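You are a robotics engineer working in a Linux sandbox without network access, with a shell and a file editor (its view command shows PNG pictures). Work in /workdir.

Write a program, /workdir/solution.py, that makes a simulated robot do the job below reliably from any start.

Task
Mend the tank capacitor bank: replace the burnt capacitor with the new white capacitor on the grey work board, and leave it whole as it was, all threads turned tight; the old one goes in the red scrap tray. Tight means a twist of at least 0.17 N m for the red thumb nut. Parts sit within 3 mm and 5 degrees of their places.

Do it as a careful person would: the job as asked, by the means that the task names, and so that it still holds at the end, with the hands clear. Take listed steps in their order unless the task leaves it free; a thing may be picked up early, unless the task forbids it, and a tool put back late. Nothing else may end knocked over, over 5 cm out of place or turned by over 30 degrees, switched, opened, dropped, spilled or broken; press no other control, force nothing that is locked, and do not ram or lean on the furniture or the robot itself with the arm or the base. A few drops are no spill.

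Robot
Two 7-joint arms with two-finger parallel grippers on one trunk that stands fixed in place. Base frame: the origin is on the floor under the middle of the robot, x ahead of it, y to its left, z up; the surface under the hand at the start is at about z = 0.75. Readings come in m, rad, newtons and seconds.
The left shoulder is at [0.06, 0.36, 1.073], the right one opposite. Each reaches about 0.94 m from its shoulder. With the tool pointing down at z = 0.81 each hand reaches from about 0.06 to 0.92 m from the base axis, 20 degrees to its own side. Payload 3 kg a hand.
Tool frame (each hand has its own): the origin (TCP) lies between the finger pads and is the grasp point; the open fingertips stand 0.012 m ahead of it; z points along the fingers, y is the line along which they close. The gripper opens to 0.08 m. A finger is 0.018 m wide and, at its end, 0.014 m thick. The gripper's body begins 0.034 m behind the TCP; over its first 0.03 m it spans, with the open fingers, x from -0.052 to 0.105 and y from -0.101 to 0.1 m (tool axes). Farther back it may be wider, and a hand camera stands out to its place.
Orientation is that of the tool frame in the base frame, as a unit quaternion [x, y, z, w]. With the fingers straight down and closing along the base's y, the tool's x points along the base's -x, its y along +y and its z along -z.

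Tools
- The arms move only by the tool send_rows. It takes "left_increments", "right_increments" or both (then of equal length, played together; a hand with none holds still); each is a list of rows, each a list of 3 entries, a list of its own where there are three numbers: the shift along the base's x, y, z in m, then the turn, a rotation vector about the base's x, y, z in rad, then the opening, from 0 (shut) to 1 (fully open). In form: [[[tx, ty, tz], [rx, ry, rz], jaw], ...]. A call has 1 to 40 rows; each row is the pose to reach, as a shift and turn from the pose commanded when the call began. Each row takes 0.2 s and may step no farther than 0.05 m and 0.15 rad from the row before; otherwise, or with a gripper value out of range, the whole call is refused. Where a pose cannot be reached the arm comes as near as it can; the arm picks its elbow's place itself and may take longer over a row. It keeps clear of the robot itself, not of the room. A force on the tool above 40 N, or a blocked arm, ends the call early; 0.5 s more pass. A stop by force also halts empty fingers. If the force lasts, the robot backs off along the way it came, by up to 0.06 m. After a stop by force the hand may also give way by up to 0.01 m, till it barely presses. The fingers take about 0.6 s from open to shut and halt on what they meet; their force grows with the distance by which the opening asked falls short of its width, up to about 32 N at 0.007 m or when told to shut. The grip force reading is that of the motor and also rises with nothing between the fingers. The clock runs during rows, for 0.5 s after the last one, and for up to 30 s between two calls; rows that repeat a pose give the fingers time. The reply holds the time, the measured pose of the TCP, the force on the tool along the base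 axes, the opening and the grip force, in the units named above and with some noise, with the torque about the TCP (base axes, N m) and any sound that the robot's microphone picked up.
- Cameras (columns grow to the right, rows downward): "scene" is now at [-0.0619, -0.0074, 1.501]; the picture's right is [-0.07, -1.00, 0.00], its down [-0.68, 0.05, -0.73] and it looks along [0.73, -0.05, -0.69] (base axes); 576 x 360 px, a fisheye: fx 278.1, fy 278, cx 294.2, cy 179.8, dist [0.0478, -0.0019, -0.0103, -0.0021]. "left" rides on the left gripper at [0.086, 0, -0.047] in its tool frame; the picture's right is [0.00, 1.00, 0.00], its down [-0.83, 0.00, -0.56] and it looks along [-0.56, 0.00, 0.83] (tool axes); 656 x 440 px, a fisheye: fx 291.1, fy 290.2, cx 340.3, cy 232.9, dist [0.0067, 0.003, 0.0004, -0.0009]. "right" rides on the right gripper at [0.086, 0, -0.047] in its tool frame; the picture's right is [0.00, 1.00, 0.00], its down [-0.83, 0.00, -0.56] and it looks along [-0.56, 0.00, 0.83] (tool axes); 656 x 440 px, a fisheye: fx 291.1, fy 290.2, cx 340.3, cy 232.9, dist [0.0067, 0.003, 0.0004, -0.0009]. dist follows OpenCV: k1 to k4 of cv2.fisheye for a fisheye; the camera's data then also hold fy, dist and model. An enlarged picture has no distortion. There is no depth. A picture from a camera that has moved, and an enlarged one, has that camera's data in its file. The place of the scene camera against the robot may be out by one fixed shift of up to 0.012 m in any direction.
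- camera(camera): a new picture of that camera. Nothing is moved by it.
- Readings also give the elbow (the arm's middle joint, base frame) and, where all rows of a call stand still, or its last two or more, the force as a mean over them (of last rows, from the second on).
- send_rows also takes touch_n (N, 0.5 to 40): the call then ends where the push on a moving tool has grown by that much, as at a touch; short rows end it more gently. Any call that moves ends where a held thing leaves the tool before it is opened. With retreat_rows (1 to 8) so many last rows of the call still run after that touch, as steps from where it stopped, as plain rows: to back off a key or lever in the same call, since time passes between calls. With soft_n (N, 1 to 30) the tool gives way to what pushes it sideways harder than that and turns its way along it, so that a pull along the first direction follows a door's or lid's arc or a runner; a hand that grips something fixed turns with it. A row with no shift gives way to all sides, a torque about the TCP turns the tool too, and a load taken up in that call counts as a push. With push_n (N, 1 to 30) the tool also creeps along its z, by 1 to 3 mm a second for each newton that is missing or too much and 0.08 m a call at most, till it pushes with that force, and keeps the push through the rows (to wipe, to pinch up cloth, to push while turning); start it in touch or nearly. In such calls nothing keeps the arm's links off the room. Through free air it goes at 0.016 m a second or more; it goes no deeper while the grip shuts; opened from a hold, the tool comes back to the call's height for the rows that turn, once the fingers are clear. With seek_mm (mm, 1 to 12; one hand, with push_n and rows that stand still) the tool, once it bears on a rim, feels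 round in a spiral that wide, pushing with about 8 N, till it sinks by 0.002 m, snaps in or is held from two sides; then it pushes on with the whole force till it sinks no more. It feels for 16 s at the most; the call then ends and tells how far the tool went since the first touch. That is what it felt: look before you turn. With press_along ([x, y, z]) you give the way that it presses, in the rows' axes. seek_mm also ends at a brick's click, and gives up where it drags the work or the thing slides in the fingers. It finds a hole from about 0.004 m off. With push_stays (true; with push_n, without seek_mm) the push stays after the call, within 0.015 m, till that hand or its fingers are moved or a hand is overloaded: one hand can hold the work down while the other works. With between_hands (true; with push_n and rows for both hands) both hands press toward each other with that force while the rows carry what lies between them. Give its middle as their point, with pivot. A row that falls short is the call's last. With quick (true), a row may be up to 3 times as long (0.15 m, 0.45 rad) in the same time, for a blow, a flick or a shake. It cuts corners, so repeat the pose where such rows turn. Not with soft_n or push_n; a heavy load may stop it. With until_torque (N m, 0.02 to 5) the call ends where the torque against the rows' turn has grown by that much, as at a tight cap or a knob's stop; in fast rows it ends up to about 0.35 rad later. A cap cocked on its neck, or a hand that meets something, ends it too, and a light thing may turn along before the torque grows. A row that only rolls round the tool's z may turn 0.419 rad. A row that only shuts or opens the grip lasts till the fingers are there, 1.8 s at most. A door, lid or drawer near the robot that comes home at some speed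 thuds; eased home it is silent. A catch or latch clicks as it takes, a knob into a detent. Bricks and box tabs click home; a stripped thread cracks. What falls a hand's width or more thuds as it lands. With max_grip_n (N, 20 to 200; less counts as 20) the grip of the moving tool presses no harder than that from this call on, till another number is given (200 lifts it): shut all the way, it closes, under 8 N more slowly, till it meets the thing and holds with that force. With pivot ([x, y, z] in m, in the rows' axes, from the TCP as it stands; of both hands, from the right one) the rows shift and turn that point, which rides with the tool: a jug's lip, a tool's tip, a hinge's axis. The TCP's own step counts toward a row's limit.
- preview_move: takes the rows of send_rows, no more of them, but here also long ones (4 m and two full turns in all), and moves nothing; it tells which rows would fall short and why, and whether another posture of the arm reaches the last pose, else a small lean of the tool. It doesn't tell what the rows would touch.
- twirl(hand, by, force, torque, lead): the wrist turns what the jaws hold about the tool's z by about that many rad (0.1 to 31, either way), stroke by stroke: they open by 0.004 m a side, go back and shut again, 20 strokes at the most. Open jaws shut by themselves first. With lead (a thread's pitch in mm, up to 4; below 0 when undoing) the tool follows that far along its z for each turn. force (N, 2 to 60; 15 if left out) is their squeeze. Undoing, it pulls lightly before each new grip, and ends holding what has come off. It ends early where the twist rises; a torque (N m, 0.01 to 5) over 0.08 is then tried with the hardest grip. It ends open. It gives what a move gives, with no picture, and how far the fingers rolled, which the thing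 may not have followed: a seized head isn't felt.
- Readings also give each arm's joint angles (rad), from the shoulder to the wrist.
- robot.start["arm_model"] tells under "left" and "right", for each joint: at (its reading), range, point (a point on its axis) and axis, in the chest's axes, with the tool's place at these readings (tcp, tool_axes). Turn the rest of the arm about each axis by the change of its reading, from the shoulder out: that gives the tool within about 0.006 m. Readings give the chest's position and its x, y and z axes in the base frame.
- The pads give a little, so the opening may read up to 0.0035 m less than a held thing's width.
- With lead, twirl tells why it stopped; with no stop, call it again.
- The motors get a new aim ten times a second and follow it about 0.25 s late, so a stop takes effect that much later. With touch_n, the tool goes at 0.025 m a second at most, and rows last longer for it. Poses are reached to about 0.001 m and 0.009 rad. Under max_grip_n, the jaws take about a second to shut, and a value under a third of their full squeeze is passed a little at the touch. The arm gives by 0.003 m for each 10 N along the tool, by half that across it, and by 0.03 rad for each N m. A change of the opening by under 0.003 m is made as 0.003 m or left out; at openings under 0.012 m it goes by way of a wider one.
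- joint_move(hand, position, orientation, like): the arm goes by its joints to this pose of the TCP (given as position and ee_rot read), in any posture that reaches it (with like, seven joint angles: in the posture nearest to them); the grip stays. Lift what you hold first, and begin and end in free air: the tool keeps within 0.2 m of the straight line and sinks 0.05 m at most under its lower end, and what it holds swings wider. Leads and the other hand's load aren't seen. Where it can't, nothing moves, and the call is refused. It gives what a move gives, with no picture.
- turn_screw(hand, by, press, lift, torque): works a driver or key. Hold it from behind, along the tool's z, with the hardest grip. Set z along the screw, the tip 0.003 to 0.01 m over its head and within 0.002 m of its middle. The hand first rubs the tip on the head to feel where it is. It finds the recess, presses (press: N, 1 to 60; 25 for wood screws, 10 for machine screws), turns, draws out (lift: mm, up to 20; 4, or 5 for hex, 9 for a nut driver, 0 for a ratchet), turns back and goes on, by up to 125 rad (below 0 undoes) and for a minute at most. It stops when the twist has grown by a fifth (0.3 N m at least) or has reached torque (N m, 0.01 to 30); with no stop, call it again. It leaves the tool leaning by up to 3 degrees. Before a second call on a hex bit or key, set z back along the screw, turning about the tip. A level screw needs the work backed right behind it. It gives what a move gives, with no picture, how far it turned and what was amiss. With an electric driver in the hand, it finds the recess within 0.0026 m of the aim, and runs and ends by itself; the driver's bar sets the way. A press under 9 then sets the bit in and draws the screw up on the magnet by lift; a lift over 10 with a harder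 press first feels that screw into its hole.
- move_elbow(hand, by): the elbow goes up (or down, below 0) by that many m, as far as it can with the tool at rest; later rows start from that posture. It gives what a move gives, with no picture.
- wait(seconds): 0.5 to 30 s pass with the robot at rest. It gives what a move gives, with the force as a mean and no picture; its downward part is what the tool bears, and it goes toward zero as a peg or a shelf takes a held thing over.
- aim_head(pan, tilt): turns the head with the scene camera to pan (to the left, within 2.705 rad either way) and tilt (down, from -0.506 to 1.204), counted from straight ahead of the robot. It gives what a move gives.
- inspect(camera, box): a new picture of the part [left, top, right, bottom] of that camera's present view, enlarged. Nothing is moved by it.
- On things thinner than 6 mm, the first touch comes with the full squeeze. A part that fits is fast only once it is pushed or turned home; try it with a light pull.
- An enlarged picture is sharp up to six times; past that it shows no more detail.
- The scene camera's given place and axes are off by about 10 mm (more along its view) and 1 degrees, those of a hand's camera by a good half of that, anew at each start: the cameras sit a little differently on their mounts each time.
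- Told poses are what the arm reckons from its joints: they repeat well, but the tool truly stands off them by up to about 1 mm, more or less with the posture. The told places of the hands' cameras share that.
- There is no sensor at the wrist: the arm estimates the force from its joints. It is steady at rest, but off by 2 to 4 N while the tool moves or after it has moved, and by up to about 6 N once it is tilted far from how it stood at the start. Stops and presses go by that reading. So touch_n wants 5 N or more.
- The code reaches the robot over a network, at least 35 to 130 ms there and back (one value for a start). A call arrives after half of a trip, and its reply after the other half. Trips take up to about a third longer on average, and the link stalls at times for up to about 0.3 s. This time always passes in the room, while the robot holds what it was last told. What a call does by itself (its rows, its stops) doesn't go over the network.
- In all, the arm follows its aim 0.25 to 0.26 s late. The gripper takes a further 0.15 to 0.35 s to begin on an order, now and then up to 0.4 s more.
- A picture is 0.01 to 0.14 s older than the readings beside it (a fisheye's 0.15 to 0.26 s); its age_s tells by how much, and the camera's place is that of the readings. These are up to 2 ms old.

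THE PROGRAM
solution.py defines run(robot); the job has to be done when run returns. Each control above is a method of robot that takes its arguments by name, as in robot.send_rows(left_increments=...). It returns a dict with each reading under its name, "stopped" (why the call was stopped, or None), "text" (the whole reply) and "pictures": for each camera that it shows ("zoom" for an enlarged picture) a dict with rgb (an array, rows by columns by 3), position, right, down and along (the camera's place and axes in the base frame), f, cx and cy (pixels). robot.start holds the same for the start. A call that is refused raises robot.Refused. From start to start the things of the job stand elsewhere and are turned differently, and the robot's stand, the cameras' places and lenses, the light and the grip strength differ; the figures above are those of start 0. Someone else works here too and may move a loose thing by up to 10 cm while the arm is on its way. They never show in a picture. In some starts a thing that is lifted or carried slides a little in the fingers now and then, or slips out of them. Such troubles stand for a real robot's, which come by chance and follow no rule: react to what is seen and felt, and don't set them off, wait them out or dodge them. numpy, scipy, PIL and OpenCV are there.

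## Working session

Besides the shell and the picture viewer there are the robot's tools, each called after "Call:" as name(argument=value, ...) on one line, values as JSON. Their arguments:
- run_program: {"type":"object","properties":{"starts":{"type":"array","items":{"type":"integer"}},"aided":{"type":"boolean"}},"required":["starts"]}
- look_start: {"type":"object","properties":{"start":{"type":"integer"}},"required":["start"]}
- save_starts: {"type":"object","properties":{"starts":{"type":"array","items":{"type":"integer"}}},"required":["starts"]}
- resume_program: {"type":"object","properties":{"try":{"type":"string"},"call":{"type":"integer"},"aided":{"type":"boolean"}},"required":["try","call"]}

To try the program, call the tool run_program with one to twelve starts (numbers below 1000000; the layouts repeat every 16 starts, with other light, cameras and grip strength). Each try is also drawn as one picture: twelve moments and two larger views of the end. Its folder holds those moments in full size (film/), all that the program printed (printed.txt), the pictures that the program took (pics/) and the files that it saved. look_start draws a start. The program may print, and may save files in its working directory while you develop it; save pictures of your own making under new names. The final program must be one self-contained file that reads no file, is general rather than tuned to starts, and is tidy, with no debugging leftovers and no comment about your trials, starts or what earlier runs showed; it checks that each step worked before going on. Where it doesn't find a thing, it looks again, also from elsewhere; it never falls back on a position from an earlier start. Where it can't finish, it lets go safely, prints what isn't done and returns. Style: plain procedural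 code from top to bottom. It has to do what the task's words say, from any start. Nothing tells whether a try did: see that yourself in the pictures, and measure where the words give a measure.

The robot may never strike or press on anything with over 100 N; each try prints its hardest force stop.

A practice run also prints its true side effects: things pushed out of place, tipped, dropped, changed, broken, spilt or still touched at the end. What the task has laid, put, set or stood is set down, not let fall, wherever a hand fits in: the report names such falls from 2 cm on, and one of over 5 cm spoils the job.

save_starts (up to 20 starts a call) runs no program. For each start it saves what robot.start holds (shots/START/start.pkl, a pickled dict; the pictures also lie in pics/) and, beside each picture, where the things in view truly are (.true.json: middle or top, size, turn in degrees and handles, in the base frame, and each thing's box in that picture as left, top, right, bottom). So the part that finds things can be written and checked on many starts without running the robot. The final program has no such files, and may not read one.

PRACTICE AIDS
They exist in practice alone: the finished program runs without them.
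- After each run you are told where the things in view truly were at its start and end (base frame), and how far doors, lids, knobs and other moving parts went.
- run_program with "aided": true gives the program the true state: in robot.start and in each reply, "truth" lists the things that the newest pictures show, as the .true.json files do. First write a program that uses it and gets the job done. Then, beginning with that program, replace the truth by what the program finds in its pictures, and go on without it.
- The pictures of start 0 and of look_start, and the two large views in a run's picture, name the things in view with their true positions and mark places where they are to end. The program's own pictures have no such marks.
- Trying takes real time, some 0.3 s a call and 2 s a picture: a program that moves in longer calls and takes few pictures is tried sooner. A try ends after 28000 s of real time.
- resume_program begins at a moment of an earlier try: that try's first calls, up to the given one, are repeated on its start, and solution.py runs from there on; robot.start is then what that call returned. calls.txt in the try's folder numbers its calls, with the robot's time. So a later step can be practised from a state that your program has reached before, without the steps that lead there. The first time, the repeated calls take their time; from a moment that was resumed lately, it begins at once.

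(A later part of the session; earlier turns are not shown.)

```bash
cd /workdir; wc -l src/*.py; cat src/a_model.py src/b_see.py
```

```text
  273 src/a_model.py
  237 src/b_see.py
  146 src/c_move.py
  129 src/d_plan.py
  129 src/e_track.py
  220 src/f_handle.py
  165 src/g_run.py
 1299 total
"""Replaces the burnt capacitor of the tank capacitor bank, working with the left arm.

Every part is modelled as a few convex solids. Their outlines are fitted to the hand camera's
pictures, and grips, resting places and paths are planned on a height map of that model.
Poses are 4 x 4 matrices in the base frame. The bank and the board have x along their length,
y toward the robot and z = 0 on top of the board.
"""
import re
from functools import lru_cache
from itertools import product

import cv2
import numpy as np
from numpy.linalg import inv, norm
from scipy.spatial.transform import Rotation

UP = np.array([0.0, 0.0, 1.0])
FINGERS_DOWN = np.diag([-1.0, 1.0, -1.0])
LEFT_SHOULDER = np.array([0.06, 0.36, 1.073])
RIGHT_HAND_REST = np.array([0.42, -0.36, 1.10])
WRIST_SWEEP = 5.4          # how far the wrist can roll, rad
FULL_OPENING = 0.08
FINGERTIP = 0.012          # how far the fingertips stand ahead of the tool's origin
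FINGER_ROOM = 0.012        # how much wider than a part the fingers open
MARGIN = 0.0012            # least room between the hand and anything else
ROOMS = {7: 0.0, 4: 0.1, 2: 0.3, 0: 0.5}   # millimetres to spare sideways, and what so few cost a plan
TABLE_HEIGHT = 0.75
MAP_CORNER = np.array([0.0, -0.8])
MAP_CELLS = (1600, 1400)   # rows along y and columns along x, a millimetre each

BOARD_THICKNESS = 0.006
STUDS = (-0.084, 0.084)
CUPS = (-0.054, -0.018, 0.018, 0.054)
CAPACITOR_SEAT, BAR_SEAT, SLEEVE_SEAT, GUARD_SEAT, NUT_SEAT = 0.014, 0.060, 0.063, 0.081, 0.0848
NUT_START = NUT_SEAT + 0.006   # where a nut rests on the beginning of the thread
THREAD_PITCH = 0.001
STROKE_LEAD = THREAD_PITCH * WRIST_SWEEP / (2 * np.pi)
NUT_PRESS = 0.0012         # how far the hand presses a nut down while turning it on
NUT_TORQUE = 0.23          # with a margin over the 0.17 N m asked for
OVERSHOOT = 0.008          # how far below its expected rest a part is felt for
SEAT_OFFSETS = ((0, 0), (0, 0), (0.0012, 0), (-0.0012, 0), (0.0024, 0), (-0.0024, 0), (0, 0.0012), (0, -0.0012))

SEEN, SURE = 0.5, 0.7      # shares of an outline found in a picture
ON_SURFACE = (0.01, 0.01, 0, 0, 0, 0.2)
ANYHOW = (0.01, 0.01, 0.01, 0.3, 0.3, 0.3)
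ROUND_IN_FINGERS = (0, 0, 0.005, 0, 0, 0)
STRIP_IN_FINGERS = (0.001, 0, 0.005, 0, 0, 0.02)
ALONG_STUD = (0.0002, 0.0002, 0.01, 0, 0, 0)
CAMERA_PLAY = (0.01, 0.01, 0.02, 0.02, 0.02, 0.02)

world = {}


class Unfinished(Exception):
    """The job cannot go on."""


class Astray(Exception):
    """The part being handled is not where the model has it."""


# ---------------------------------------------------------------- geometry

def pose(position=(0, 0, 0), turn=(0, 0, 0)):
    result = np.eye(4)
    result[:3, :3] = Rotation.from_rotvec(turn).as_matrix()
    result[:3, 3] = position
    return result


def carry(frame, points):
    return np.asarray(points) @ frame[:3, :3].T + frame[:3, 3]


def nudged(frame, shift=(0, 0, 0), turn=(0, 0, 0)):
    """The pose shifted along the base axes and turned about its own origin."""
    result = pose(frame[:3, 3] + shift, turn)
    result[:3, :3] = result[:3, :3] @ frame[:3, :3]
    return result


def at_height(frame, height):
    return nudged(frame, UP * (height - frame[2, 3]))


def turn_between(start, goal):
    return Rotation.from_matrix(goal[:3, :3] @ start[:3, :3].T).as_rotvec()


def distance(first, second):
    return norm(first[:3, 3] - second[:3, 3])


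def yaw_of(frame):
    return np.arctan2(frame[1, 0], frame[0, 0])


def lean_of(frame):
    return np.arccos(np.clip(frame[2, 2], -1, 1))


def wrap(angle):
    return (angle + np.pi) % (2 * np.pi) - np.pi


def unit(vectors):
    return vectors / np.maximum(norm(vectors, axis=-1, keepdims=True), 1e-12)


def ramp(value, zero, one):
    return np.clip((value - zero) / (one - zero), 0, 1)


# ---------------------------------------------------------------- the parts

def prism(plan, low, high, colour=None, hollow=False):
    """An upright convex solid: its planes, points along its edges and points that fill it."""
    bottom, top = (np.c_[plan, np.full(len(plan), height)] for height in (low, high))
    sides = unit(np.cross(np.roll(top, -1, 0) - top, UP))
    points, ways, faces = [], [], []
    for i, side in enumerate(sides):
        j = (i + 1) % len(sides)
        for start, end, other in ((top[i], top[j], UP), (bottom[i], bottom[j], -UP),
                                  (bottom[i], top[i], sides[i - 1])):
            count = int(np.clip(np.ceil(norm(end - start) / 0.003), 1, 50))
            points += [start + (end - start) * (k + 0.5) / count for k in range(count)]
            ways += [unit(end - start)] * count
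            faces += [(side, other)] * count
    normals = np.vstack([sides, UP, -UP])
    offsets = np.r_[(sides * top).sum(1), high, -low]
    spans = [np.linspace(a, b, int((b - a) / 0.005) + 2)
             for a, b in zip(np.min(plan, 0), np.max(plan, 0))]
    grid = np.stack(np.meshgrid(*spans, np.linspace(low, high, 3)), -1).reshape(-1, 3)
    corners = np.vstack([bottom, top])
    bulk = np.vstack([corners, grid[(grid @ normals.T < offsets + 1e-6).all(1)]])
    return dict(points=np.array(points), ways=np.array(ways), faces=np.array(faces), bulk=bulk,
                normals=normals, offsets=offsets, corners=corners, colour=colour, hollow=hollow)


def disc(diameter, low, high, colour=None, x=0.0):
    angles = np.arange(24) * np.pi / 12
    radius = 0.503 * diameter
    return prism(np.c_[x + radius * np.cos(angles), radius * np.sin(angles)], low, high, colour)


def block(xs, ys, low, high, **looks):
    (left, right), (near, far) = sorted(xs), sorted(ys)
    return prism([(left, near), (right, near), (right, far), (left, far)], low, high, **looks)


def slab(length, width, low, high, **looks):
    return block((-length / 2, length / 2), (-width / 2, width / 2), low, high, **looks)


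def skin(lows, highs, step):
    """Points all over a box but for its face of least z."""
    spans = [np.linspace(low, high, int((high - low) / step) + 2) for low, high in zip(lows, highs)]
    grid = np.stack(np.meshgrid(*spans), -1).reshape(-1, 3)
    return grid[(grid == highs).any(1) | (grid == lows)[:, :2].any(1)]


def shape(*solids, slop=0.0012, **handling):
    """A kind of thing. Its first solid is the one by whose colour it is searched for.

    slop is how far its true outline may lie off the model. A part that is handled has the width
    and the top of its grip, a place on the board's frame to be parked near, and its form.
    """
    filled = [solid for solid in solids if not solid["hollow"]]
    return dict(handling, slop=slop, filled=filled,
                marks=[solid for solid in solids if solid["colour"]],
                bulk=np.vstack([solid["bulk"] for solid in filled]),
                normals=np.vstack([solid["normals"] for solid in filled]),
                offsets=np.concatenate([solid["offsets"] for solid in filled]),
                firsts=np.cumsum([0] + [len(solid["offsets"]) for solid in filled[:-1]]))


NUT = shape(disc(0.0244, 0.0038, 0.013, "red"), disc(0.012, 0, 0.0038),
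            width=0.0244, top=0.013, parking=(0.11, 0.077), form="disc")
SLEEVE = shape(disc(0.018, 0, 0.018, "blue"),
               width=0.018, top=0.018, parking=(0.0, 0.077), form="roller")
CAPACITOR = shape(disc(0.026, 0.0435, 0.046, "blue"), disc(0.0255, 0, 0.0435, "any"),
                  disc(0.0045, 0.046, 0.053, "any"),
                  width=0.026, top=0.046, parking=(-0.12, 0.077), form="roller")
BURNT = shape(disc(0.026, 0, 0.046, "dark"), disc(0.005, 0.046, 0.053),
              width=0.026, top=0.046, parking=(-0.12, 0.077), form="roller")
BAR = shape(slab(0.02, 0.02, 0.003, 0.017, colour="red"), slab(0.19, 0.02, 0, 0.003, colour="any"),
            width=0.02, top=0.017, parking=(0.0, 0.12), form="strip")
GUARD = shape(slab(0.196, 0.034, 0, 0.004, colour="yellow"), slab(0.05, 0.012, 0.004, 0.019),
              width=0.05, top=0.019, parking=(0.0, 0.157), form="strip")
BASE = shape(slab(0.196, 0.08, 0.0132, 0.0136, colour="brown"), slab(0.196, 0.08, 0, 0.0132),
             *[disc(0.006, 0.0136, 0.099, x=x) for x in STUDS],
             *[disc(0.033, 0.0136, 0.020, x=x) for x in CUPS], form="strip")
TRAY = shape(slab(0.098, 0.098, 0, 0.028, colour="red", hollow=True), slab(0.098, 0.098, 0, 0.004),
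             *[block((x, 0.9 * x), (-0.049, 0.049), 0, 0.028) for x in (-0.049, 0.049)],
             *[block((-0.049, 0.049), (y, 0.9 * y), 0, 0.028) for y in (-0.049, 0.049)],
             slop=0.003, form="box")
# The board comes with its two rails and with the room taken by the leaflet that leans behind it.
BOARD = shape(slab(0.64, 0.2, -BOARD_THICKNESS, 0, colour="grey"),
              *[block((x - 0.006, x + 0.006), (-0.078, 0.053), 0, 0.01) for x in (0.16, 0.26)],
              *[block((-0.35, 0.10), (-0.116 - 0.009 * k, -0.125 - 0.009 * k), 0, 0.012 + 0.0177 * k)
                for k in range(15)], slop=0.003)
# In the tool's frame: the gripper's body, its camera, the box opposite that, and the wrist.
HAND_BODY = np.vstack([skin((-0.033, -0.104, -0.10), (0.033, 0.104, -0.034), 0.006),
                       skin((0.033, -0.021, -0.10), (0.108, 0.021, -0.032), 0.006),
                       skin((-0.055, -0.02, -0.10), (-0.033, 0.02, -0.032), 0.006),
                       skin((-0.09, -0.09, -0.2), (0.09, 0.09, -0.10), 0.02)])


@lru_cache(maxsize=None)
def fingers(millimetres):
    half = millimetres / 2000
    return shape(*[block((-side, side), (sign * (half + inner), sign * (half + outer)), low, high)
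                   for sign in (1, -1)
                   for side, inner, outer, low, high in ((0.009, 0, 0.0145, -0.010, 0.012),
                                                         (0.011, 0.004, 0.036, -0.034, -0.010))])


def add_thing(name, kind, place="loose"):
    """Enters a thing in the model. Its place is a seat (x, z) on the bank, or a word."""
    thing = dict(name=name, shape=kind, place=place, seat=place, pose=None, seen=False)
    world["things"].append(thing)
    return thing


def is_seat(place):
    return isinstance(place, tuple)


def seat_pose(seat):
    return world["base"]["pose"] @ pose((seat[0], 0, seat[1]))


def seated():
    return [thing for thing in world["things"] if is_seat(thing["place"])]


def set_bank(base_pose):
    world["base"]["pose"] = base_pose
    for thing in seated():
        thing["pose"] = seat_pose(thing["place"])


def others(*things):
    """All things of known pose but the given ones."""
    names = [thing["name"] for thing in things if thing]
    return [thing for thing in world["things"]
            if thing["pose"] is not None and thing["name"] not in names]


def relief(things):
    """A height map of the table with these things on it, each a little wider than it is."""
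    heights = np.full(MAP_CELLS, world["table"], np.float32)
    solids = [carry(thing["pose"], solid["corners"])
              for thing in things for solid in thing["shape"]["filled"]]
    for corners in sorted(solids, key=lambda corners: corners[:, 2].max()):
        cells = np.rint((corners[:, :2] - MAP_CORNER) * 1000).astype(np.int32)
        cv2.fillConvexPoly(heights, cv2.convexHull(cells), float(corners[:, 2].max()))
    return widened(heights, 1)


def widened(heights, millimetres):
    return cv2.dilate(heights, cv2.getStructuringElement(cv2.MORPH_ELLIPSE, (2 * millimetres + 1,) * 2))


def floor_under(points, heights):
    cells = np.rint((points[..., :2] - MAP_CORNER) * 1000).astype(int)
    return heights[cells[..., 1].clip(0, MAP_CELLS[0] - 1), cells[..., 0].clip(0, MAP_CELLS[1] - 1)]


def clearance(points, heights):
    return (points[:, 2] - floor_under(points, heights)).min()


# ---------------------------------------------------------------- seeing

def prepared(picture, hand=None):
    """A picture with balanced colours; one of the left hand's has that hand's pose with it."""
    picture = dict(picture, hand=hand, image=(picture["rgb"] * world["gain"]).astype(np.float32))
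    correct_camera(picture)
    return picture


def correct_camera(picture):
    """Sets the camera's place and axes, allowing for how it really sits on the hand."""
    turn = picture["hand"]["pose"][:3, :3] if picture["hand"] else np.zeros((3, 3))
    told = np.array([picture["right"], picture["down"], picture["along"]]).T
    picture["eye"] = picture["position"] + turn @ world["mount"][:3]
    picture["axes"] = Rotation.from_rotvec(turn @ world["mount"][3:]).as_matrix() @ told


def take_picture():
    opening = round(world["reading"]["left_opening"] * 1000)
    picture = world["robot"].camera(camera="left")["pictures"]["left"]
    return prepared(picture, dict(pose=tool(), shape=fingers(opening)))


def project(picture, points):
    x, y, z = np.moveaxis((points - picture["eye"]) @ picture["axes"], -1, 0)
    radius = np.maximum(np.hypot(x, y), 1e-9)
    angle = np.arctan2(radius, z)
    scale = angle * np.polyval([*picture["dist"][::-1], 1], angle ** 2) / radius
    return np.stack([picture["cx"] + picture["f"] * x * scale,
                     picture["cy"] + picture["fy"] * y * scale], -1).astype(np.float32)


def sample(picture, image, points):
    return cv2.remap(image, project(picture, points), None, cv2.INTER_LINEAR)


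def in_view(picture, points):
    rows, columns = picture["image"].shape[:2]
    pixels = project(picture, points)
    rays = unit(points - picture["eye"])
    inside = (pixels > 4).all(-1) & (pixels < (columns - 5, rows - 5)).all(-1)
    inside &= rays @ picture["axes"][:, 2] > np.cos(1.08)
    if picture["hand"]:
        inside &= rays @ picture["hand"]["pose"][:3, 2] > np.cos(1.22)
    return inside


def unhidden(picture, points, things):
    """Which points are in view with none of these things, and no finger, in front of them."""
    free = in_view(picture, points)
    nearly_there = 1 - 0.003 / norm(points - picture["eye"], axis=1, keepdims=True)
    for thing in things + ([picture["hand"]] if picture["hand"] else []):
        kind, frame = thing["shape"], inv(thing["pose"])
        eye = carry(frame, picture["eye"])
        slopes = (carry(frame, points) - eye) @ kind["normals"].T + 1e-12
        crossings = (kind["offsets"] - kind["normals"] @ eye) / slopes
        enter = np.maximum.reduceat(np.where(slopes < 0, crossings, 0), kind["firsts"], axis=1)
        leave = np.minimum.reduceat(np.where(slopes > 0, crossings, 1), kind["firsts"], axis=1)
        free &= ~(enter < np.minimum(leave, nearly_there)).any(1)
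    return free


def likeness(rgb, colour):
    """How much these balanced pixels look like the named colour, from 0 to 1."""
    red, green, blue = np.moveaxis(rgb, -1, 0)
    level = rgb.max(-1)
    saturation = (level - rgb.min(-1)) / (level + 0.03)
    if colour == "dark":
        return ramp(rgb.mean(-1), 0.27, 0.17) * ramp(red - 2.5 * green, 0.05, 0.0)
    if colour == "grey":
        return ramp(saturation, 0.2, 0.1) * ramp(level, 0.2, 0.3)
    hue = np.degrees(np.arctan2(1.732 * (green - blue), 2 * red - green - blue))
    middle, span, pale, full = {"red": (0, 10, 0.25, 0.4), "yellow": (51, 12, 0.35, 0.5),
                                "blue": (-132, 28, 0.14, 0.26), "brown": (14, 22, 0.12, 0.25)}[colour]
    return ramp(np.abs(hue - middle), span + 5, span - 2) * ramp(saturation, pale, full)


def outline(solid, frame, eye):
    """Points on a solid's silhouette as seen from the eye, with the outward direction at each."""
    sights = solid["points"] - carry(inv(frame), eye)
    facing = (solid["faces"] * sights[:, None]).sum(-1) < 0
    rim = facing[:, 0] != facing[:, 1]
    outward = unit(np.cross(solid["ways"][rim], sights[rim]))
    outward *= np.sign((outward * solid["faces"][rim].sum(1)).sum(1, keepdims=True))
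    return carry(frame, solid["points"][rim]), outward @ frame[:3, :3].T


def edge_offsets(picture, points, outward, colour, reach):
    """How far outward of each point the colour ends in the picture; NaN where no edge is in reach."""
    blur = 4
    step = norm(points - picture["eye"], axis=1) / picture["f"] / 2
    count = int(reach / np.median(step)) + blur + 2
    offsets = np.arange(-count, count + 1) * step[:, None]
    rgb = sample(picture, picture["image"], points[:, None] + outward[:, None] * offsets[..., None])
    offsets = offsets[:, blur:-blur]
    tint = rgb if colour in ("any", "dark") else rgb - rgb.mean(-1, keepdims=True)
    score = np.sqrt(norm(tint[:, :-2 * blur] - tint[:, 2 * blur:], axis=-1))
    score *= 1 - 0.5 * (offsets / offsets[:, -1:]) ** 2
    if colour == "any":
        score *= 0.5
    else:
        like = likeness(rgb, colour)
        score *= like[:, :-2 * blur] * (1.15 - like[:, 2 * blur:])
    each, best = np.arange(len(points)), score.argmax(1)
    across = tint[each[:, None], best[:, None] + np.arange(2 * blur + 1)]
    jump = across[:, :1] - across[:, -1:]
    inner = ((across - across[:, -1:]) * jump).sum(-1) / np.maximum((jump ** 2).sum(-1), 1e-9)
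    found = offsets[each, best] + (inner.clip(0, 1).sum(1) - 0.5 - blur) * step
    return np.where(score[each, best] > 0.15, found, np.nan)


def edge_equations(group, pictures, reach, about):
    """Relates the edges found to small moves of the group and of the camera on the hand.

    Also gives the share of the visible outline that lies on an edge, or None if little shows.
    """
    rows, shares = [np.zeros((0, 13))], []
    centre, axes, things = about[:3, 3], about[:3, :3], others(*group) + group
    for picture, thing in product(pictures, group):
        matches = []
        for solid in thing["shape"]["marks"]:
            points, outward = outline(solid, thing["pose"], picture["eye"])
            free = unhidden(picture, points + 0.0007 * outward, things)
            if free.mean() < 0.25:
                break
            points, outward = points[free], outward[free]
            found = edge_offsets(picture, points, outward, solid["colour"], reach)
            rays, turn = points - picture["eye"], picture["hand"]["pose"][:3, :3]
            matches.append(np.mean(np.abs(found) < thing["shape"]["slop"] + 0.002 * norm(rays, axis=1)))
            row = np.c_[outward @ axes, np.cross(points - centre, outward) @ axes,
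                        -outward @ turn, -np.cross(rays, outward) @ turn, found]
            rows.append(row[np.isfinite(found)] * (0.5 if solid["colour"] == "any" else 1))
        if matches:
            shares.append(matches[0] * (0.6 + 0.4 * np.mean(matches[1:] or matches)))
    rows = np.vstack(rows)
    return rows[:, :12], rows[:, 12], np.mean(shares) if shares else None


def fit(group, pictures, freedom, reach=0.004, about=None, camera_play=np.zeros(6)):
    """Moves a rigid group of things until its outlines lie on the edges in the pictures.

    freedom holds the expected shifts and turns, along the base axes or those of the frame about;
    with camera_play the camera's seat on the hand is tuned as well. Returns the first thing's pose
    and the share of the outline that was found, which is None if the group is out of sight.
    """
    if about is None:
        middle = group[0]["shape"]["marks"][0]["corners"].mean(0)
        about = pose(carry(group[0]["pose"], middle))
    stiffness = (0.0003 / np.maximum(np.r_[freedom, camera_play], 1e-8)) ** 2
    moved = np.r_[np.zeros(6), world["mount"] * (np.array(camera_play) > 0)]
    finest = 1.25 * group[0]["shape"]["slop"]
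    spans = np.geomspace(reach, finest, 2 + int(2 * np.log2(max(reach / finest, 1))))
    for span in [*spans, finest]:
        rows, offsets, share = edge_equations(group, pictures, span, about)
        change = np.zeros(12)
        for _ in range(5):
            weighted = rows.T / (1 + ((offsets - rows @ change) / (span / 4)) ** 2)
            change = np.linalg.solve(weighted @ rows + np.diag(stiffness),
                                     weighted @ offsets - stiffness * moved)
        moved += change
        motion = about @ pose(change[:3], change[3:6]) @ inv(about)
        about = nudged(about, about[:3, :3] @ change[:3])
        group = [dict(thing, pose=motion @ thing["pose"]) for thing in group]
        if np.any(camera_play):
            world["mount"] = moved[6:].copy()
            for picture in pictures:
                correct_camera(picture)
    return group[0]["pose"], share


def is_seen(share):
    return share is not None and share >= SEEN


def patches(picture, thing, height):
    """Patches of the thing's colour that no other thing explains, taken to lie this far above
    whatever is beneath them. Each is its middle, its length and its direction."""
    mark, known, cell = thing["shape"]["marks"][0], others(thing), 0.002
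    mask = cv2.GaussianBlur(likeness(picture["image"], mark["colour"]), (0, 0), 1.0)
    for other in known:
        for solid in other["shape"]["marks"]:
            corners = carry(other["pose"], solid["corners"])
            if solid["colour"] == mark["colour"] and in_view(picture, corners).any():
                hull = cv2.convexHull(np.rint(project(picture, corners)).astype(np.int32))
                cv2.fillConvexPoly(mask, hull, 0)
                cv2.polylines(mask, [hull], True, 0, 5)
    xs, ys = np.meshgrid(np.arange(0.3, 1.1, cell), np.arange(-0.5, 0.6, cell))
    ground = np.dstack([xs, ys])
    points = np.dstack([ground, floor_under(ground, relief(known)) + height])
    shown = (sample(picture, mask, points) > 0.5) & in_view(picture, points)
    if world["board"]["pose"] is not None:
        shown &= carry(inv(world["board"]["pose"]), points)[..., 1] > -0.115
    count, labels, sizes, _ = cv2.connectedComponentsWithStats(
        cv2.morphologyEx(shown.astype(np.uint8), cv2.MORPH_CLOSE, np.ones((3, 3), np.uint8)))
    expected = np.ptp(mark["corners"][:, :2], axis=0).prod() / cell ** 2
    misfit = np.abs(np.log(sizes[:, cv2.CC_STAT_AREA] / expected))
    found = []
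    for label in sorted(range(1, count), key=misfit.__getitem__):
        patch = points[labels == label]
        middle = np.r_[patch[:, :2].mean(0), np.median(patch[:, 2])]
        if misfit[label] > 2.3 or len(found) == 6:
            break
        if unhidden(picture, middle[None], known)[0]:
            way = np.linalg.eigh(np.cov(patch[:, :2].T))[1][:, 1]
            found.append((middle, np.ptp(patch[:, :2] @ way), np.arctan2(way[1], way[0])))
    return found


def likely_poses(picture, thing, leans):
    """Poses in which the thing would account for a patch of its colour."""
    kind = thing["shape"]
    middle = kind["marks"][0]["corners"].mean(0)
    yaw = 0 if thing["pose"] is None else yaw_of(thing["pose"])
    spins = {"strip": sorted(np.arange(-15, 16) * 0.1, key=abs),
             "box": np.arange(6) * np.pi / 12}.get(kind["form"], [0])
    ways = [(middle[2], [pose(turn=UP * (yaw + spin)) for spin in spins])]
    for lean in leans if kind["form"] == "roller" else ():
        ways.append((middle[2] * np.cos(lean) + kind["width"] / 2 * np.sin(lean),
                     [pose(turn=UP * azimuth) @ pose(turn=(0, lean, 0))
                      for azimuth in np.arange(12) * np.pi / 6]))
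    for height, turns in ways:
        for (centre, _, _), turned in product(patches(picture, thing, height), turns):
            yield nudged(turned, centre - carry(turned, middle))


def search(thing, pictures, within=np.inf, leans=(), freedom=ON_SURFACE):
    """The pose within this distance of the thing's last that explains the pictures best, and its
    share. leans lists the ways in which the thing may have toppled."""
    best, best_share = None, 0.0
    for guess in likely_poses(pictures[0], thing, leans):
        if thing["pose"] is None or distance(guess, thing["pose"]) < within:
            found, share = fit([dict(thing, pose=guess)], pictures, freedom, reach=0.009)
            if share is not None and share > best_share:
                best, best_share = found, share
            if best_share > 0.9 and not leans:
                break
    return best, best_share
```

```bash
cd /workdir; cat src/c_move.py src/d_plan.py
```

```text
# ---------------------------------------------------------------- moving

def tool(hand="left"):
    reading = world["reading"]
    return pose(reading[hand + "_position"], Rotation.from_quat(reading[hand + "_ee_rot"]).as_rotvec())


def hand_pose(position, heading, tilt=0.0, lean=0.0):
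    """The tool looks down, its camera trailing the heading; a tilt lowers the camera's side."""
    result = pose(position)
    result[:3, :3] = Rotation.from_euler("ZYX", [heading, -tilt, lean]).as_matrix() @ FINGERS_DOWN
    return result


def middle_heading(frame):
    """The heading at which the wrist is in the middle of its range at this place."""
    x, y, _ = frame[:3, 3] - LEFT_SHOULDER
    return np.arctan2(y, x) - 0.85


def hand_angles(frame):
    heading, pitch, lean = Rotation.from_matrix(frame[:3, :3] @ FINGERS_DOWN).as_euler("ZYX")
    middle = middle_heading(frame)
    return np.array([middle + wrap(heading - middle), -pitch, lean])


def working_heading():
    """The heading with the camera in front of the board, facing it."""
    return yaw_of(world["board"]["pose"]) - np.pi / 2


def reachable(frame):
    """Whether the wrist's roll and the arm's length allow this pose."""
    to_wrist = frame[:3, 3] - 0.207 * frame[:3, 2] - LEFT_SHOULDER
    along = to_wrist @ frame[:3, 2]
    across = norm(to_wrist - along * frame[:3, 2])
    roll_room = WRIST_SWEEP / 2 - abs(hand_angles(frame)[0] - middle_heading(frame))
    return np.hypot(along, across - 0.088) < 0.717 and roll_room > 0.5 * (np.pi - lean_of(frame)) - 0.2


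def path(start, goal, step, turn_step=0.13):
    """Poses from start to goal along a straight line, the wrist staying within its range."""
    first, last = (np.r_[frame[:3, 3], hand_angles(frame)] for frame in (start, goal))
    count = int(max(norm((last - first)[:3]) / step, np.abs(last - first)[3:].sum() / turn_step)) + 1
    return [hand_pose(between[:3], *between[3:]) for between in np.linspace(first, last, count + 1)[1:]]


def row(shift=(0, 0, 0), turn=(0, 0, 0)):
    return [[float(x) for x in shift], [float(x) for x in turn], world["opening"] / FULL_OPENING]


def send(rows, **options):
    """Plays rows on the left arm and tells whether they ran to their end."""
    reading = world["reading"] = world["robot"].send_rows(left_increments=rows, **options)
    held = world["held"]
    if held:
        held["pose"] = tool() @ held["grip"]
        if reading["left_opening"] < held["shape"]["width"] - 0.005:
            world["held"] = None
            raise Astray("it slipped out of the fingers")
    return not reading["stopped"]


def follow(poses, **options):
    start = tool()
    for first in range(0, len(poses), 22):
        part = poses[first:first + 22]
        if not send([row(p[:3, 3] - start[:3, 3], turn_between(start, p)) for p in part], **options):
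            return False
        start = part[-1]
    return True


def feel_along(height, force=7):
    """Goes straight up or down to this height and tells whether a touch stopped it sooner."""
    return not follow(path(tool(), at_height(tool(), height), 0.005), touch_n=force)


def set_fingers(opening):
    world["opening"] = float(opening)
    send([row()])


def roll(opening, rise, angle):
    """Sets the fingers, then the height, then turns the downward hand anticlockwise from above."""
    world["opening"] = float(opening)
    count = int(abs(angle) / 0.4) + 1
    send([row()] + [row(UP * rise, UP * angle * k / count) for k in range(count + 1)])


def hand_points(opening):
    return np.vstack([HAND_BODY, fingers(round(opening * 1000))["bulk"]])


def free_height(poses):
    """The lowest height of the tool at which the hand and its load touch nothing at these poses."""
    held = world["held"]
    points = hand_points(world["reading"]["left_opening"])
    if held:
        points = np.vstack([points, carry(held["grip"], held["shape"]["bulk"])])
    heights = relief(others(held))
    return max(frame[2, 3] - clearance(carry(frame, points), heights) for frame in poses)


def above(goal, gap, lowest=0.0):
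    return at_height(goal, max(free_height([goal]) + gap, goal[2, 3] + gap, lowest))


def travel(goal):
    """Goes to a pose in free air, over everything on the way, and comes to rest there."""
    for _ in range(3):
        start = tool()
        level = free_height([start] + path(start, goal, 0.01, 0.06)) + 0.013
        if distance(at_height(start, goal[2, 3]), goal) < 0.004 and norm(turn_between(start, goal)) < 0.04:
            level = 0.0
        corners = [at_height(end, max(level, end[2, 3])) for end in (start, goal)]
        poses = []
        for begin, end in zip([start] + corners, corners + [goal]):
            if distance(begin, end) > 0.001 or norm(turn_between(begin, end)) > 0.01:
                poses += path(begin, end, 0.035) + [end]
        arrived = follow((poses or [goal]) + [goal])
        if arrived and distance(tool(), goal) < 0.003 and norm(turn_between(tool(), goal)) < 0.03:
            return
        if not arrived:
            feel_along(tool()[2, 3] + 0.03, force=15)
    raise Unfinished("the hand cannot get to where it is needed")


def go_over(spot, height, aside=0.0):
    """Brings the tool this high above the table and as nearly over the spot as the arm can."""
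    offset = np.r_[spot[:2], world["table"]] - LEFT_SHOULDER
    for share in np.linspace(1, 0.6, 21):
        view = hand_pose(LEFT_SHOULDER + offset * (share, share, 1), working_heading() + aside)
        view = above(view, 0.02, world["table"] + height)
        if reachable(view):
            travel(view)
            return


def rest_right_arm():
    shift = RIGHT_HAND_REST - tool("right")[:3, 3]
    count = int(norm(shift) / 0.045) + 1
    world["reading"] = world["robot"].send_rows(
        right_increments=[[(shift * (k + 1) / count).tolist(), [0, 0, 0], 1.0] for k in range(count)])


# ---------------------------------------------------------------- planning

def hand_fits(frame, kind, heights, margin=MARGIN):
    """Whether the hand can be here, both open and shut on a part of this kind."""
    return (clearance(carry(frame, hand_points(kind["width"] + FINGER_ROOM)), heights) > margin
            and clearance(carry(frame, hand_points(kind["width"])), heights) > margin
            and reachable(frame))


def arm_agrees(frame):
    """Asks the robot about a pose that leans so far that a joint's limit may forbid it."""
    if lean_of(frame) > np.pi - 0.2:
        return True
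    start = tool()
    rows = [row(p[:3, 3] - start[:3, 3], turn_between(start, p)) for p in path(start, frame, 0.1, 0.5)]
    return "fall short" not in world["robot"].preview_move(left_increments=rows)["text"]


def grasps(thing):
    """Tool poses that would hold the thing, each with a cost that is low for a plain, deep grip."""
    kind, frame = thing["shape"], thing["pose"]
    anchor = carry(frame, (0, 0, kind["top"] - 0.009))
    tilts, basis = (0, 0.08, -0.08, 0.15, -0.15, 0.22, -0.22, 0.3, -0.3, 0.38, -0.38), np.eye(4)
    if kind["form"] == "strip":
        headings, basis = (-np.pi / 2, np.pi / 2), frame
    elif lean_of(frame) < 0.1:
        headings = working_heading() + np.arange(24) * np.pi / 12
    else:
        headings = np.arctan2(frame[1, 2], frame[0, 2]) + np.array([0, np.pi])
        tilts = np.arange(-8, 7) * 0.1
    options = []
    for heading, tilt, back in product(headings, tilts, (0.005, 0.0075, 0.0102, 0.0128)):
        grasp = basis @ hand_pose((0, 0, 0), heading, tilt)
        grasp[:3, 3] = anchor - back * grasp[:3, 2]
        aside = abs(wrap(yaw_of(grasp) + np.pi - working_heading()))
        options.append((0.15 * aside + abs(tilt) + 15 * back, grasp))
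    return options


def resting_turns(thing, target):
    """Ways in which the thing may be turned when it is let go at the target."""
    frame, lean = thing["pose"], lean_of(thing["pose"])
    righting = unit(np.cross(frame[:3, 2], UP))
    leans_left = [0.0]
    if lean > 0.5 and not is_seat(target):
        leans_left = [0.0, 0.2, 0.4] if target == "parked" else [lean]
    for lean_left in leans_left:
        turned = nudged(frame, -frame[:3, 3], righting * (lean - lean_left))
        if thing["shape"]["form"] == "strip":
            owner = world["base"] if is_seat(target) else world["board"]
            spins = [yaw_of(owner["pose"]) - yaw_of(turned)]
        else:
            present = yaw_of(frame @ inv(thing["grip"])) + np.pi
            spins = working_heading() - present + np.array(sorted(range(-12, 12), key=abs)) * np.pi / 12
        yield [nudged(turned, turn=UP * spin) for spin in spins]


def free_spots(thing, target, heights):
    """Points at which the thing could rest at the target, the handiest first."""
    kind = thing["shape"]
    if is_seat(target):
        return [seat_pose(target)[:3, 3]]
    if target == "tray":
        steps = sorted(product((0, 0.018, -0.018), repeat=2), key=norm)
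        return [carry(world["tray"]["pose"], (x, y, 0.004)) for x, y in steps]
    length, width = np.ptp(kind["bulk"][:, :2], axis=0) + 0.011
    if lean_of(thing["pose"]) > 0.5:
        length = width = max(length, np.ptp(kind["bulk"][:, 2])) + 0.015
    footprint = np.array([(x, y, 0) for x in np.linspace(-length / 2, length / 2, int(length / 0.005) + 2)
                          for y in np.linspace(-width / 2, width / 2, int(width / 0.005) + 2)])
    grid = product(np.arange(-20, 14) * 0.016, (0.157, 0.138, 0.12, 0.077, 0.04, 0.0, -0.04, -0.077))
    spots = []
    for x, y in sorted(grid, key=lambda xy: norm(np.subtract(xy, kind["parking"]) * (1, 2))):
        points = carry(world["board"]["pose"], footprint + (x, y, 0))
        floors = floor_under(points, heights)
        if np.ptp(floors) < 0.001 and floors[0] < points[0, 2] + 0.001:
            spots.append(np.r_[points[:, :2].mean(0), floors[0]])
    return spots[:60]


def plan_release(thing, target):
    """A tool pose at which the thing, held as it is, rests at the target; None if there is none."""
    heights = relief(others(thing))
    spots = free_spots(thing, target, heights)
    for room, margin in [*product(ROOMS, [MARGIN]), (0, -MARGIN)]:
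        release = release_at(thing, target, spots, widened(heights, room), margin)
        if release is not None:
            return release
    return None


def release_at(thing, target, spots, heights, margin):
    kind, to_tool = thing["shape"], inv(thing["grip"])
    for turns in resting_turns(thing, target):
        body = carry(turns[0], kind["bulk"])[:, 2].min()
        if carry(turns[0] @ to_tool, hand_points(kind["width"]))[:, 2].min() < body + margin:
            continue
        for spot, turned in product(spots, turns):
            middle = carry(turned, (0, 0, kind["top"] / 2))
            release = nudged(turned, spot - np.r_[middle[:2], body]) @ to_tool
            if hand_fits(release, kind, heights, margin) and arm_agrees(release):
                return release
    return None


def plan_grasp(thing, target):
    """A tool pose at which the thing can be gripped and from which it can reach the target."""
    kind, bare, with_it = thing["shape"], relief(others(thing)), relief(others())
    spots, maps, tried = free_spots(thing, target, bare), {room: widened(bare, room) for room in ROOMS}, set()
    for (_, grasp), room in sorted(product(grasps(thing), ROOMS), key=lambda way: way[0][0] + ROOMS[way[1]]):
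        grip = inv(grasp) @ thing["pose"]
        holding = (room, *np.round(grip[:3, 2:], 3).ravel())
        if holding in tried or not hand_fits(grasp, kind, maps[room]):
            continue
        if clearance(carry(grasp, hand_points(kind["width"] + FINGER_ROOM)), with_it) < MARGIN:
            continue
        if release_at(dict(thing, grip=grip), target, spots, maps[room], MARGIN) is None:
            tried.add(holding)
        elif arm_agrees(grasp):
            return grasp
    return None


def plan_turn(nut, end):
    """The tool pose round a nut on its stud, with the wrist at one end (1 or -1) of its range."""
    spot = nudged(nut["pose"], UP * (NUT["top"] + 0.002))
    return hand_pose(spot[:3, 3], middle_heading(spot) + end * WRIST_SWEEP / 2)
```

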